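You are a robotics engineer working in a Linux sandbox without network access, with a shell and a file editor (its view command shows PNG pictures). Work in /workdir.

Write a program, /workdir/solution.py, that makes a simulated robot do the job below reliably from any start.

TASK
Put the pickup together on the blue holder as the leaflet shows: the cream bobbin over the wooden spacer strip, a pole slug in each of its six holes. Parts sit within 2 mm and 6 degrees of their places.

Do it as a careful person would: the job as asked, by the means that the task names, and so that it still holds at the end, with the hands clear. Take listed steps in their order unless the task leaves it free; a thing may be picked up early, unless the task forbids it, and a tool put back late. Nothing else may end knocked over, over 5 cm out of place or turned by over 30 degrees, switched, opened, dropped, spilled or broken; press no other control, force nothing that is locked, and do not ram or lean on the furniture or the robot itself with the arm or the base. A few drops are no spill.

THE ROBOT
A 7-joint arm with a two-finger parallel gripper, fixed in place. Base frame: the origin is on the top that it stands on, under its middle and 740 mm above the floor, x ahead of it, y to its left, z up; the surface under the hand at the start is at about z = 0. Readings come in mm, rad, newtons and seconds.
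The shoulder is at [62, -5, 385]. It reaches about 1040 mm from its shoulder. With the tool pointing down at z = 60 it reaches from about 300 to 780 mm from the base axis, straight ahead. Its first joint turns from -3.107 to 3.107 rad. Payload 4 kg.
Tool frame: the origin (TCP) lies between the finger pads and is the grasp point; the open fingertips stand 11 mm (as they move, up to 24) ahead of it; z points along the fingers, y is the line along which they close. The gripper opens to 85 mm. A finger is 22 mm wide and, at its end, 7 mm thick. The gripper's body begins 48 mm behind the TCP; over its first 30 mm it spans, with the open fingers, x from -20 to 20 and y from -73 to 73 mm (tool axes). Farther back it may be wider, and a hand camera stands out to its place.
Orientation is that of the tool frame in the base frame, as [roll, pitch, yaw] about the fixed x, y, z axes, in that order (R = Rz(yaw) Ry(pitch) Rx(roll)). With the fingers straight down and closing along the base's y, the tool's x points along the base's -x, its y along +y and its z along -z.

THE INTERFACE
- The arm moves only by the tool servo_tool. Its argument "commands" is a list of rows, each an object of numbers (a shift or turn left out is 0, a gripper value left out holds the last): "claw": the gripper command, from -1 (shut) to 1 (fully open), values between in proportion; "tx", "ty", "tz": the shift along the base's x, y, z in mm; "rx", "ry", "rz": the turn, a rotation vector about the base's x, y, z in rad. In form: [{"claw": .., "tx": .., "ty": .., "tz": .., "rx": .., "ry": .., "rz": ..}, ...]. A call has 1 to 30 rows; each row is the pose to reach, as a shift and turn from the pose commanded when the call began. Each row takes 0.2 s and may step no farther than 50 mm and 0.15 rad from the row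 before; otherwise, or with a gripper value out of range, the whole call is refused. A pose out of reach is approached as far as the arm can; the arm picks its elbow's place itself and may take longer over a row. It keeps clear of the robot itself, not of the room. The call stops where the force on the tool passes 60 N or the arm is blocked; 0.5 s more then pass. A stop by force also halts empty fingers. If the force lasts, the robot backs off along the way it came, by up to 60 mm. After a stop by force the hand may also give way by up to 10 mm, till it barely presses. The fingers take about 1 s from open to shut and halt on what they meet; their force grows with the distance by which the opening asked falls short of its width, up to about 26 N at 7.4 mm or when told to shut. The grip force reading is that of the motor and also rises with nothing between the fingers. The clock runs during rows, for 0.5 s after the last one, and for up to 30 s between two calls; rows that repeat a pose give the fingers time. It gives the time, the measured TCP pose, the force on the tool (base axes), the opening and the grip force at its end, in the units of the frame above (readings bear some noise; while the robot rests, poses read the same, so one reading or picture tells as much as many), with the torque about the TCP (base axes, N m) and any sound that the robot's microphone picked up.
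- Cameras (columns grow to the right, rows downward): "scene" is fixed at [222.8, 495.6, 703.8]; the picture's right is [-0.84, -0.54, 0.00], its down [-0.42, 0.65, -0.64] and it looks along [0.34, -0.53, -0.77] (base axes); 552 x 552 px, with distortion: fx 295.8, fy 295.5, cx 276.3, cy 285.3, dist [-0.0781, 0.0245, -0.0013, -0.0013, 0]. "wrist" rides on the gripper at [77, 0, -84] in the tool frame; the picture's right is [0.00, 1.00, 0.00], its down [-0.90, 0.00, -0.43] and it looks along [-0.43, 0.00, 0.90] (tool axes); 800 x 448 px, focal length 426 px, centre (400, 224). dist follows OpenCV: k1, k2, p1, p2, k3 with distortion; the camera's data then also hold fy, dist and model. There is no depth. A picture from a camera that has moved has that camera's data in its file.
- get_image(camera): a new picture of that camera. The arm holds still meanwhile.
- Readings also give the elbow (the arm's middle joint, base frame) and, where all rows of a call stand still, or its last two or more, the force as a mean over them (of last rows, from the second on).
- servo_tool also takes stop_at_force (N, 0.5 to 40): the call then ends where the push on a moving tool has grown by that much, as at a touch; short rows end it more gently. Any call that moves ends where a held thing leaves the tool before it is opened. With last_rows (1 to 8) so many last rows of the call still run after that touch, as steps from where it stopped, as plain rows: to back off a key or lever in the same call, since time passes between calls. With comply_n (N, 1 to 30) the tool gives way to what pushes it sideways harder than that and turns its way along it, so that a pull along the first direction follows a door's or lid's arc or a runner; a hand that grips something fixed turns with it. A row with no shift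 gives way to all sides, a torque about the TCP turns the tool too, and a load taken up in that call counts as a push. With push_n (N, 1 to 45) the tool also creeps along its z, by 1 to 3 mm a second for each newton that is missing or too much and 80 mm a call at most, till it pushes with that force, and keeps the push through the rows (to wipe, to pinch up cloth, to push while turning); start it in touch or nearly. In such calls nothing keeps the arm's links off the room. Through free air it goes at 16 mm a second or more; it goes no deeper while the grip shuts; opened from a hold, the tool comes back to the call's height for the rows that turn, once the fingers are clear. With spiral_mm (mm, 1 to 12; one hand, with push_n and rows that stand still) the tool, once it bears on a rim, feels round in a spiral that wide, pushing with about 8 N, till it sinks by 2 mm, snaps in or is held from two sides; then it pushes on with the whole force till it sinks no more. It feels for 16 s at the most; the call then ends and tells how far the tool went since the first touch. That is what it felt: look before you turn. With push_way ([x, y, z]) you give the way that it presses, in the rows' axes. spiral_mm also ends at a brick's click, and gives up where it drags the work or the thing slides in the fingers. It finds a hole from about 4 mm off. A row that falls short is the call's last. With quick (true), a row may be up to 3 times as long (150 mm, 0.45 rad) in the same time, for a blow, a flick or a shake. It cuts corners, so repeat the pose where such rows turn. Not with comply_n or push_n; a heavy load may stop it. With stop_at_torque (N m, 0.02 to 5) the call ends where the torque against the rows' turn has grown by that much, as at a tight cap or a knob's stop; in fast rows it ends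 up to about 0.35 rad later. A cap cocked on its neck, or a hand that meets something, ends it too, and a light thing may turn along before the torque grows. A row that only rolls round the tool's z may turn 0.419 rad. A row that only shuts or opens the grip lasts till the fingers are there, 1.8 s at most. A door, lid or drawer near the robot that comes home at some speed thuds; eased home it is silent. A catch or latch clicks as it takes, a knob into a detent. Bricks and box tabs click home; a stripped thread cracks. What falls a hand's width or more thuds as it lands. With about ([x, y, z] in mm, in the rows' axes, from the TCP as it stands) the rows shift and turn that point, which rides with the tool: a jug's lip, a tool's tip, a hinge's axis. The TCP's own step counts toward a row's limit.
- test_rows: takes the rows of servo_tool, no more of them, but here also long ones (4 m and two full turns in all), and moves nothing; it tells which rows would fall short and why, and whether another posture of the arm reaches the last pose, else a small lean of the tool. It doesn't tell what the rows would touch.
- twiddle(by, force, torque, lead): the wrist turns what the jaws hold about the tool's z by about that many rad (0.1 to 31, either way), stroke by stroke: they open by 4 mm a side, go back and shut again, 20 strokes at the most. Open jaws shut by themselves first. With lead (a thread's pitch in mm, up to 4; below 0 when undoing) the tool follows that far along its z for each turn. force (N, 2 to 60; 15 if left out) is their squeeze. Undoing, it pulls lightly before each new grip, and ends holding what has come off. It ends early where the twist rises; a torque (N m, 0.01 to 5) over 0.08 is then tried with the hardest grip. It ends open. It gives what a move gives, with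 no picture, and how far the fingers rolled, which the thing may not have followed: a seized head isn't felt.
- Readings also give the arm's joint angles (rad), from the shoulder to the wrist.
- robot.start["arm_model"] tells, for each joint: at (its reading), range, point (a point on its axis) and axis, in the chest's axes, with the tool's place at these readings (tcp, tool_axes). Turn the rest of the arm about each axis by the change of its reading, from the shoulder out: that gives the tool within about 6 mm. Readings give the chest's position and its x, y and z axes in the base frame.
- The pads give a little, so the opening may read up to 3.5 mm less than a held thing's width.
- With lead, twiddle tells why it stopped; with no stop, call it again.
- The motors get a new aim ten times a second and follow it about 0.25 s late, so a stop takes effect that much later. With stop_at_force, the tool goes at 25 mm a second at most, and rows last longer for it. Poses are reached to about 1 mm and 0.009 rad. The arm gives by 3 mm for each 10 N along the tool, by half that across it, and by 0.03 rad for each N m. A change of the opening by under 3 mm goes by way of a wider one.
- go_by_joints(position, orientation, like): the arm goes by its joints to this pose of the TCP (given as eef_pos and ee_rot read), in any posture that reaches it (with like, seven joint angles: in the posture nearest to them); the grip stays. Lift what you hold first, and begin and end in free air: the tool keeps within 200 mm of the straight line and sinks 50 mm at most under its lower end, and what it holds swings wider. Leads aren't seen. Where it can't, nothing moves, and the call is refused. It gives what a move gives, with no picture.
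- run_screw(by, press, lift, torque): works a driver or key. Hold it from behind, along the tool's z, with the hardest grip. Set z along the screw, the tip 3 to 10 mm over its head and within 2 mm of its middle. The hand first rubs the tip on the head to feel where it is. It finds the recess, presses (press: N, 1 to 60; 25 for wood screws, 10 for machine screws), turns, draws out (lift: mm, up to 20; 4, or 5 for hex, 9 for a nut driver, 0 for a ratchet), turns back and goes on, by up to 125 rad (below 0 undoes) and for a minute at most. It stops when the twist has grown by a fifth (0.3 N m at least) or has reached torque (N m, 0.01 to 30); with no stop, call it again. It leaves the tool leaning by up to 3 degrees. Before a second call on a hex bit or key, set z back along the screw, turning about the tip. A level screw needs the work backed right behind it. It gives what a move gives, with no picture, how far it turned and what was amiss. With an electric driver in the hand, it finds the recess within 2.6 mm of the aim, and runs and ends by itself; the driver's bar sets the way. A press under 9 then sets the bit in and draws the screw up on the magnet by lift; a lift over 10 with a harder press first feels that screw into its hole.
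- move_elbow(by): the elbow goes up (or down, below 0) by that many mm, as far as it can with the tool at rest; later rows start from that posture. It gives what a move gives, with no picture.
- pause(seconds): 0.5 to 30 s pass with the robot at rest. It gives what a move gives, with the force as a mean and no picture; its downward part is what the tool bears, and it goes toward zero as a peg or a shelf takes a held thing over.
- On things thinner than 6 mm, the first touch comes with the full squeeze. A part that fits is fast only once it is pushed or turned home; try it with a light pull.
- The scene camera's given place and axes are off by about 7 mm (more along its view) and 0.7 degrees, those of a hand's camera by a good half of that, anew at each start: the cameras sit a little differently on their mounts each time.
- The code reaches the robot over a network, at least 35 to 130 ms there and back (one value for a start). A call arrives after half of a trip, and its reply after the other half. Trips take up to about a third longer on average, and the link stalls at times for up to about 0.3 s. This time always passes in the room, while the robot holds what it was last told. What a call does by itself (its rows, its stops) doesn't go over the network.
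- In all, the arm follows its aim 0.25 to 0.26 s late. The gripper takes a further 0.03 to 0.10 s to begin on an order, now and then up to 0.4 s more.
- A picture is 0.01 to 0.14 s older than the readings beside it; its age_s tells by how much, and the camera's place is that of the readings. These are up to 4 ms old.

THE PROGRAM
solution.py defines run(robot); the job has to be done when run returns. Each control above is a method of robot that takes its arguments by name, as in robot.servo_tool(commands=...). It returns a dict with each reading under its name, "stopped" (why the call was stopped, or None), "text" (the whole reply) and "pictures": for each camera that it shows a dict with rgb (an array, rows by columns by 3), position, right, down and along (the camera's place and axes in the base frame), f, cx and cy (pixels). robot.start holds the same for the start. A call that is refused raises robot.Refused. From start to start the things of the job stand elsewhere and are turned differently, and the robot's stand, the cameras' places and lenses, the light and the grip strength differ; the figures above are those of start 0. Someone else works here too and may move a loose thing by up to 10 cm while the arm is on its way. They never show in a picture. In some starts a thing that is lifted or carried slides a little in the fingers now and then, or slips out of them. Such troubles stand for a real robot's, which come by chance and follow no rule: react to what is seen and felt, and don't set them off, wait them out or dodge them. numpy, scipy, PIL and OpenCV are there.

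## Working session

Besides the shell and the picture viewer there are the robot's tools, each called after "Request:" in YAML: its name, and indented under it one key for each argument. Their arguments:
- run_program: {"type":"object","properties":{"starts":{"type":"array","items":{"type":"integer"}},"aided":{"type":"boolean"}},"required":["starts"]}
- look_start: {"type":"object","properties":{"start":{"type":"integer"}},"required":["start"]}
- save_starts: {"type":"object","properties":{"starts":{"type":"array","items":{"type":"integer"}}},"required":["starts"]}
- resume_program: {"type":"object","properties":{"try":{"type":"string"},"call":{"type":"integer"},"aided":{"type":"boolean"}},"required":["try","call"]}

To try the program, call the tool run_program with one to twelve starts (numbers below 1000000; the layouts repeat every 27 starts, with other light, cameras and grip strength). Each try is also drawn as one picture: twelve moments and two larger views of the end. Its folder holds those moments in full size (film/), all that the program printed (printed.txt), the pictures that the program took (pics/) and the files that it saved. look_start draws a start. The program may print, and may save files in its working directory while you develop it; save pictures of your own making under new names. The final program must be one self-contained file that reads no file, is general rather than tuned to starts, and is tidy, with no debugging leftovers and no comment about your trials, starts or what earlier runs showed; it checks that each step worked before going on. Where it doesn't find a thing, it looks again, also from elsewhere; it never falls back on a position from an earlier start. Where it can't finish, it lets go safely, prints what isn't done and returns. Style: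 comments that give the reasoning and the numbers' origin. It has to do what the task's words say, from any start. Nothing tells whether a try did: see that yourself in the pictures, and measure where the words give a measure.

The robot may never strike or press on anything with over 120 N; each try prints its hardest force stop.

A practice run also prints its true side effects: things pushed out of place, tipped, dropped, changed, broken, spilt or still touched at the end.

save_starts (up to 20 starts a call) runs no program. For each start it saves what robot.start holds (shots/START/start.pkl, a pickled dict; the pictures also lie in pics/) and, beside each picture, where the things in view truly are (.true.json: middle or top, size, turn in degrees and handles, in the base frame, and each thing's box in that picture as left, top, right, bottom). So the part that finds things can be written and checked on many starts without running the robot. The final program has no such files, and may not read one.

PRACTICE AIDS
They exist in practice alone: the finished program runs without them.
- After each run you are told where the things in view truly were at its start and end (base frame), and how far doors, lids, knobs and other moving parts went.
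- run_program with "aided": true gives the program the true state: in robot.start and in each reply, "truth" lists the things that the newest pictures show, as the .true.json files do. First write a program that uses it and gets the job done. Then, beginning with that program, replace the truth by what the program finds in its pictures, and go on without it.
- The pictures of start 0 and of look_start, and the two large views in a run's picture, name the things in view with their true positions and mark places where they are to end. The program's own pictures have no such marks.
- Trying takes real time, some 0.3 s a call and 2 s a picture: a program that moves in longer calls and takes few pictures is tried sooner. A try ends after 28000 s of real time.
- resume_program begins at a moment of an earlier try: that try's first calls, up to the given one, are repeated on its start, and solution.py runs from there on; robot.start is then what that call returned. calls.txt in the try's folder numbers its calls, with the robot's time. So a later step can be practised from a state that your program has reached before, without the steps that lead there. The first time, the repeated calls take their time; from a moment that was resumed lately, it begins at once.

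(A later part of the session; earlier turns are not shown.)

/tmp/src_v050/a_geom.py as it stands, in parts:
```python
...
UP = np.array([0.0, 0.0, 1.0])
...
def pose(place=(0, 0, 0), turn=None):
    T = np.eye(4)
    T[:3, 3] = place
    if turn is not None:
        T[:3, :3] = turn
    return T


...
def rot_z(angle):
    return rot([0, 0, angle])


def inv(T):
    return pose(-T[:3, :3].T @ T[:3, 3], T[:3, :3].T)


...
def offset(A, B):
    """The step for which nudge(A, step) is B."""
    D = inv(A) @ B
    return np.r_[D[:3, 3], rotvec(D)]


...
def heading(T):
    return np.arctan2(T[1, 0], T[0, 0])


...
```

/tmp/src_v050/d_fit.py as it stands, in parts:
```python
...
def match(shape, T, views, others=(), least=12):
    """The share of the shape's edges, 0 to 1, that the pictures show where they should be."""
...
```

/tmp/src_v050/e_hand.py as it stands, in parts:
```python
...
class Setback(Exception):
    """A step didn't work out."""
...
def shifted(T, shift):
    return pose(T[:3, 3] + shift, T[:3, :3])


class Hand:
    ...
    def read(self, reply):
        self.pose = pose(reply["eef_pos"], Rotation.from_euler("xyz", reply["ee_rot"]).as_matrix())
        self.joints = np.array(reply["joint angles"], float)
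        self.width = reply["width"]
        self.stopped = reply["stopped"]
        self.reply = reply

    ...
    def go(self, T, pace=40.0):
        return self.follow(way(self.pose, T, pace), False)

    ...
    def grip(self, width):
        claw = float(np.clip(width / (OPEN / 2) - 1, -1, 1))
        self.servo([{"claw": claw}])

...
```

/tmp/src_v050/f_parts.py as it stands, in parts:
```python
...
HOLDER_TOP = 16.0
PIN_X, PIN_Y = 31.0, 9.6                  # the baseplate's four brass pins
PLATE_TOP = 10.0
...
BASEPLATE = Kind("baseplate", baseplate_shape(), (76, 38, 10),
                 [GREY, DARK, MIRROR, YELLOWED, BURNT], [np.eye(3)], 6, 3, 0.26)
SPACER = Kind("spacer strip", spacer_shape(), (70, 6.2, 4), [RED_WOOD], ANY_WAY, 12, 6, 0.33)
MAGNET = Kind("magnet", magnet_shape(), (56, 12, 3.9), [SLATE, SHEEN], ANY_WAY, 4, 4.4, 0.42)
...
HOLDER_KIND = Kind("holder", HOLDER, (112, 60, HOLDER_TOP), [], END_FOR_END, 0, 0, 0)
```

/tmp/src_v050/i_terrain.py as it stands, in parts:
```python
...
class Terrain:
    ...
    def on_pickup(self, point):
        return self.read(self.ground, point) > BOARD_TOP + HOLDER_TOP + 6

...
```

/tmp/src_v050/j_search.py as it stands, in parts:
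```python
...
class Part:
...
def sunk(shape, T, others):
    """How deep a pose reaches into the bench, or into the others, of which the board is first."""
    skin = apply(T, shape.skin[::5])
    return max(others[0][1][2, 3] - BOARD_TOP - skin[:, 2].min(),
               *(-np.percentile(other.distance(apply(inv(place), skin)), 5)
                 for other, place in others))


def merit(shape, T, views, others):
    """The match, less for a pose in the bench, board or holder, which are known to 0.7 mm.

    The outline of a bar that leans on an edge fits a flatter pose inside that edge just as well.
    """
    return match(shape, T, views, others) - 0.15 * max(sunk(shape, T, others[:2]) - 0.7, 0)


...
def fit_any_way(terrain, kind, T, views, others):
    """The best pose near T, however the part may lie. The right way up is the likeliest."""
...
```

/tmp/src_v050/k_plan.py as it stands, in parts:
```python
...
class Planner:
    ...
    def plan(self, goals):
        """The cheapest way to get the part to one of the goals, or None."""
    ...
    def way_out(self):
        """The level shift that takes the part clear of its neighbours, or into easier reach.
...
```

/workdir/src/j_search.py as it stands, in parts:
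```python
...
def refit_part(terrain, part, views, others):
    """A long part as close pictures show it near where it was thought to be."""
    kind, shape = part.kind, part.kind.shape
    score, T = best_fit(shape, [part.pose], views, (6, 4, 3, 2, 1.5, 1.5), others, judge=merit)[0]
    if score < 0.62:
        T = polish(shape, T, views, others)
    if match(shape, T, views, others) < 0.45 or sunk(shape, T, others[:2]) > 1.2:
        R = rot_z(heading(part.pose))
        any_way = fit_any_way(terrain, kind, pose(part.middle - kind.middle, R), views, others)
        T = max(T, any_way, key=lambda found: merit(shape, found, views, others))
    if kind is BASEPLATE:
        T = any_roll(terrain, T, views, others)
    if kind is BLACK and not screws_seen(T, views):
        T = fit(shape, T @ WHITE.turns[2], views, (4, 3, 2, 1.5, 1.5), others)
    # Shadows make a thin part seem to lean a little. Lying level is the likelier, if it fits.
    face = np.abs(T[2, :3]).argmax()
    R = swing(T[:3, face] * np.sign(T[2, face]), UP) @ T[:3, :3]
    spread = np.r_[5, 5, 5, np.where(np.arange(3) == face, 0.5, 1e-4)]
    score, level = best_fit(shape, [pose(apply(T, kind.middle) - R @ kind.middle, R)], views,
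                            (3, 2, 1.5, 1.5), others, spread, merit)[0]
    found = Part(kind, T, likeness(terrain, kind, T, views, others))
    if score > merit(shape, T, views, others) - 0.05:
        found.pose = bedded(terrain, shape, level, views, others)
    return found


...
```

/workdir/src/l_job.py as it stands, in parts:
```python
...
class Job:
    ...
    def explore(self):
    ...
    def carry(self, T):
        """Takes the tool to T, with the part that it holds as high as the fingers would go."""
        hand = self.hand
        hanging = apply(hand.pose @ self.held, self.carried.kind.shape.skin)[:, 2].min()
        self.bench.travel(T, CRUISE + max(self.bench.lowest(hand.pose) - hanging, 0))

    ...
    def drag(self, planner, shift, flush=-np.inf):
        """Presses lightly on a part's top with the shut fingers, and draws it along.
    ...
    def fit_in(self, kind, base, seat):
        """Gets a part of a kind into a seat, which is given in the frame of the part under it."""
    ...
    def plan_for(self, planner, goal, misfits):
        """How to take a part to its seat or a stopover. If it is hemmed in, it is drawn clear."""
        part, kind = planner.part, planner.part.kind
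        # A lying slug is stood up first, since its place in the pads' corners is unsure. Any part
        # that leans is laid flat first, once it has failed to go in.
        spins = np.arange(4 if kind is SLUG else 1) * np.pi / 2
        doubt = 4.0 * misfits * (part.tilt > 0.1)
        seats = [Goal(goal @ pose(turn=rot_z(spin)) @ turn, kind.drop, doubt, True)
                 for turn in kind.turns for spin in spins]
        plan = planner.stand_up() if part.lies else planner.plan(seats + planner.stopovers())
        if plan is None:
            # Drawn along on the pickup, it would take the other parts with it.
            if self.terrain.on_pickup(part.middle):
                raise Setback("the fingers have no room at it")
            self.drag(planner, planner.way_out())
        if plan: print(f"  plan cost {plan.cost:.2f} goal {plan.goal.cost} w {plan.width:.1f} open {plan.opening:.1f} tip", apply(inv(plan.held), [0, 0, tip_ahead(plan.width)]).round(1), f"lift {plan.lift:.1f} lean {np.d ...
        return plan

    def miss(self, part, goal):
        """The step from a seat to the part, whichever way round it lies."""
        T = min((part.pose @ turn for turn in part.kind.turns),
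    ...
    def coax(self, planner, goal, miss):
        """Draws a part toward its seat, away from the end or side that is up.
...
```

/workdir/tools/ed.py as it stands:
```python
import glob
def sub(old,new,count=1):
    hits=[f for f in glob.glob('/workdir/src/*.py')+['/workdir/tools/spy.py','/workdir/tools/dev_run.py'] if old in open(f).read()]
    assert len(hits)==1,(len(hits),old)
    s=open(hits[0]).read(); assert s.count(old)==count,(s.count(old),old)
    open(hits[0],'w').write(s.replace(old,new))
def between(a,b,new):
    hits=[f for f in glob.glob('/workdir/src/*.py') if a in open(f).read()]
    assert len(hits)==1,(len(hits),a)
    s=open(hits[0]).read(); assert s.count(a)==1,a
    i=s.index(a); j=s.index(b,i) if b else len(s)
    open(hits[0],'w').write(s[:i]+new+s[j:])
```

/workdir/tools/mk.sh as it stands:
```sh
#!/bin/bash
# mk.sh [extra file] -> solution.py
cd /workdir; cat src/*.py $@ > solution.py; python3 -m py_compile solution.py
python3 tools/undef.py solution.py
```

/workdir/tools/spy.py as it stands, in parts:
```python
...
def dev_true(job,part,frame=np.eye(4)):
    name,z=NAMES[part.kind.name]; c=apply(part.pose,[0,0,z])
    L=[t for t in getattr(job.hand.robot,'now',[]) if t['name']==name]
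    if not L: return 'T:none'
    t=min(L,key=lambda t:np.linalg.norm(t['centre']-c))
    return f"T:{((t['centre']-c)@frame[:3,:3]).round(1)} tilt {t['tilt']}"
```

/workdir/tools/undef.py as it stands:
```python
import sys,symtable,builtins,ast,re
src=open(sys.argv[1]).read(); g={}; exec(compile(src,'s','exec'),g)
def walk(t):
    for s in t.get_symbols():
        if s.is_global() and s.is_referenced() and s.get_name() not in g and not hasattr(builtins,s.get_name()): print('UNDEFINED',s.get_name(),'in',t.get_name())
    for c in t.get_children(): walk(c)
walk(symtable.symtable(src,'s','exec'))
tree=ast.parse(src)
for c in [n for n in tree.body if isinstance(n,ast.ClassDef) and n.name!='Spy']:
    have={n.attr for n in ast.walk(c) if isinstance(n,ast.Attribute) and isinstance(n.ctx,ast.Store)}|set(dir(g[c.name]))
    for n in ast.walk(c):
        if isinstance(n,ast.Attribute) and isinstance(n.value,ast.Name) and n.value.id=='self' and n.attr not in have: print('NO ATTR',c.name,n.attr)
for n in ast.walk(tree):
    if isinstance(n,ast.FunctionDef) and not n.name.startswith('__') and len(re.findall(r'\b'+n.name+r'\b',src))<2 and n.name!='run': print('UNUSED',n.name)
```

```bash
cd /workdir; cat > /tmp/e.py <<'E'
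exec(open('/workdir/tools/ed.py').read())
sub('''    if match(shape, T, views, others) < 0.45 or sunk(shape, T, others[:2]) > 1.2:
        R = rot_z(heading(part.pose))
        any_way = fit_any_way(terrain, kind, pose(part.middle - kind.middle, R), views, others)
        T = max(T, any_way, key=lambda found: merit(shape, found, views, others))
''','''    # A magnet that lies askew over its slot draws the fit to the slot's own edges.
    enough, yaws = 0.45, (0,)
    if kind is MAGNET and terrain.on_pickup(part.middle):
        enough, yaws = 0.55, (0, 0.2, -0.2)
    if match(shape, T, views, others) < enough or sunk(shape, T, others[:2]) > 1.2:
        starts = [pose(part.middle - kind.middle, rot_z(heading(part.pose) + yaw)) for yaw in yaws]
        T = max(T, *(fit_any_way(terrain, kind, start, views, others) for start in starts),
                key=lambda found: merit(shape, found, views, others))
''')
sub('''        if plan is None:
            # Drawn along on the pickup, it would take the other parts with it.
            if self.terrain.on_pickup(part.middle):
                raise Setback("the fingers have no room at it")
            self.drag(planner, planner.way_out())
''','''        if plan is None:
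            # On the pickup, a part that is drawn far would take the others with it. The magnet
            # is out of the fingers' reach only if it is partly in its slot; it is drawn on in.
            if not self.terrain.on_pickup(part.middle):
                self.drag(planner, planner.way_out())
            elif kind is MAGNET:
                self.coax(planner, goal, self.miss(part, goal))
            else:
                raise Setback("the fingers have no room at it")
''')
E
python3 /tmp/e.py; cat tools/dev_run.py; cat tools/spy.py | head -60; cat > tools/dev_mag.py <<'E'


_put = Job.put
def _dput(self, plan, base):
    if self.carried.kind is MAGNET and plan.goal.seat and not getattr(self, 'dropped', 0):
        self.dropped = 1; hand = self.hand
        rng = np.random.default_rng(int(abs(hand.pose[:3, 3].sum()) * 1000))
        x, y, yaw = rng.uniform(-5, 5), rng.choice([-1, 1]) * rng.uniform(1.5, 6), rng.normal() * 0.17
        G = base.pose @ pose([x, y, 0], rot_z(yaw)) @ inv(base.pose) @ plan.goal.pose
        print('DROP', round(x, 1), round(y, 1), round(np.degrees(yaw)))
        T = G @ inv(self.held)
        self.carry(shifted(T, 25 * UP)); hand.go(shifted(T, 15 * UP), 10)
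        hand.grip(hand.width + 8); hand.go(shifted(hand.pose, 20 * UP), 10); hand.grip(0)
        raise Setback('dev drop')
    return _put(self, plan, base)
Job.put = _dput
def _build(self):
    self.explore()
    holder = Part(HOLDER_KIND, self.bench.holder, 1)
    plate = self.fit_in(BASEPLATE, holder, pose([0, 0, HOLDER_TOP]))
    spacer = self.fit_in(SPACER, plate, pose([0, PIN_Y, PLATE_TOP]))
    slot = (offset(plate.pose, spacer.pose)[1] - PIN_Y - 0.1) / 2
    m = self.fit_in(MAGNET, plate, pose([0, slot, PLATE_TOP]))
    print('SEATED', dev_true(self, m))
Job.build = _build
E
tools/mk.sh tools/spy.py tools/dev_mag.py tools/dev_run.py | grep -v "in top"
```

```text
_run=run
def run(robot):
    robot=Spy(robot); t=time.time(); jobs=[]
    out=open('out.txt','w')
    import builtins
    def pr(*a,**k):
        builtins.print(*a,file=out,flush=True)
        if a and not str(a[0]).startswith((' ','=','[')): builtins.print(*a)
    globals()['print']=pr
    init=Job.__init__
    def keep(s,r): init(s,r); jobs.append(s)
    Job.__init__=keep
    try:
        _run(robot); print('t',round(time.time()-t),'cpu',round(time.process_time()),'calls',robot.calls)
    except Exception: print(traceback.format_exc()[-600:])
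    finally: dump(jobs[0].bench,robot)

import pickle, time, traceback
np.set_printoptions(precision=2,suppress=True,linewidth=200)
class Spy:
    def __init__(s,robot): s.r=robot; s.truth={}; s.last={}; s.start=robot.start; s.Refused=robot.Refused; s.note(robot.start); s.calls=0
    def note(s,g):
        for t in g.get('truth',[]) or []:
            s.truth[(t['name'],tuple(t['centre']))]=t; s.last[t['name']]=t
        if 'truth' in g: s.now=g['truth']
        return g
    def __getattr__(s,k):
        f=getattr(s.r,k)
        def call(**a):
            s.calls+=1
            g=s.note(f(**a))
            if g.get('stopped') and 'stop_at_force' not in a: print('  STOP',s.calls,k,g['stopped'][:90],np.round(g['eef_pos']))
            if 'elbow' in g and g['elbow'][2]<330: print('  LOW ELBOW',s.calls,k,np.round(g['elbow']))
            return g
        return call
ALL=[]
_look=Hand.look
def _logged(self):
    v=_look(self); ALL.append(dict(jpg=cv2.imencode(".jpg",v.rgb,[cv2.IMWRITE_JPEG_QUALITY,98,cv2.IMWRITE_JPEG_SAMPLING_FACTOR,cv2.IMWRITE_JPEG_SAMPLING_FACTOR_444])[1],given=v.given,f=v.f,centre=v.centre,width=v.width,tag=self.robot.calls,truth=[t for t in getattr(self.robot,'now',[]) if any(k in t['name'] for k in ('slug','bobbin','magnet','spacer','baseplate'))])); return v
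Hand.look=_logged
def dump(bench,spy,name='log.pkl',**more):
    pickle.dump(dict(log=ALL,truth=list(spy.truth.values()),holder=bench.holder,mount=bench.hand.mount_error,given_mount=bench.hand.mount,readings=np.array(bench.hand.mount_readings),**more),open(name,'wb'))
def f6(o): return f'{o[:3].round(2)} {np.degrees(o[3:]).round(1)}'
NAMES={'baseplate':('pickup baseplate',11),'spacer strip':('spacer strip',2),'magnet':('bar magnet',2),'black bobbin':('black bobbin',6.5),'cream bobbin':('cream bobbin',6),'pole slug':('pole slug',7)}
def dev_true(job,part,frame=np.eye(4)):
    name,z=NAMES[part.kind.name]; c=apply(part.pose,[0,0,z])
    L=[t for t in getattr(job.hand.robot,'now',[]) if t['name']==name]
    if not L: return 'T:none'
    t=min(L,key=lambda t:np.linalg.norm(t['centre']-c))
    return f"T:{((t['centre']-c)@frame[:3,:3]).round(1)} tilt {t['tilt']}"
```

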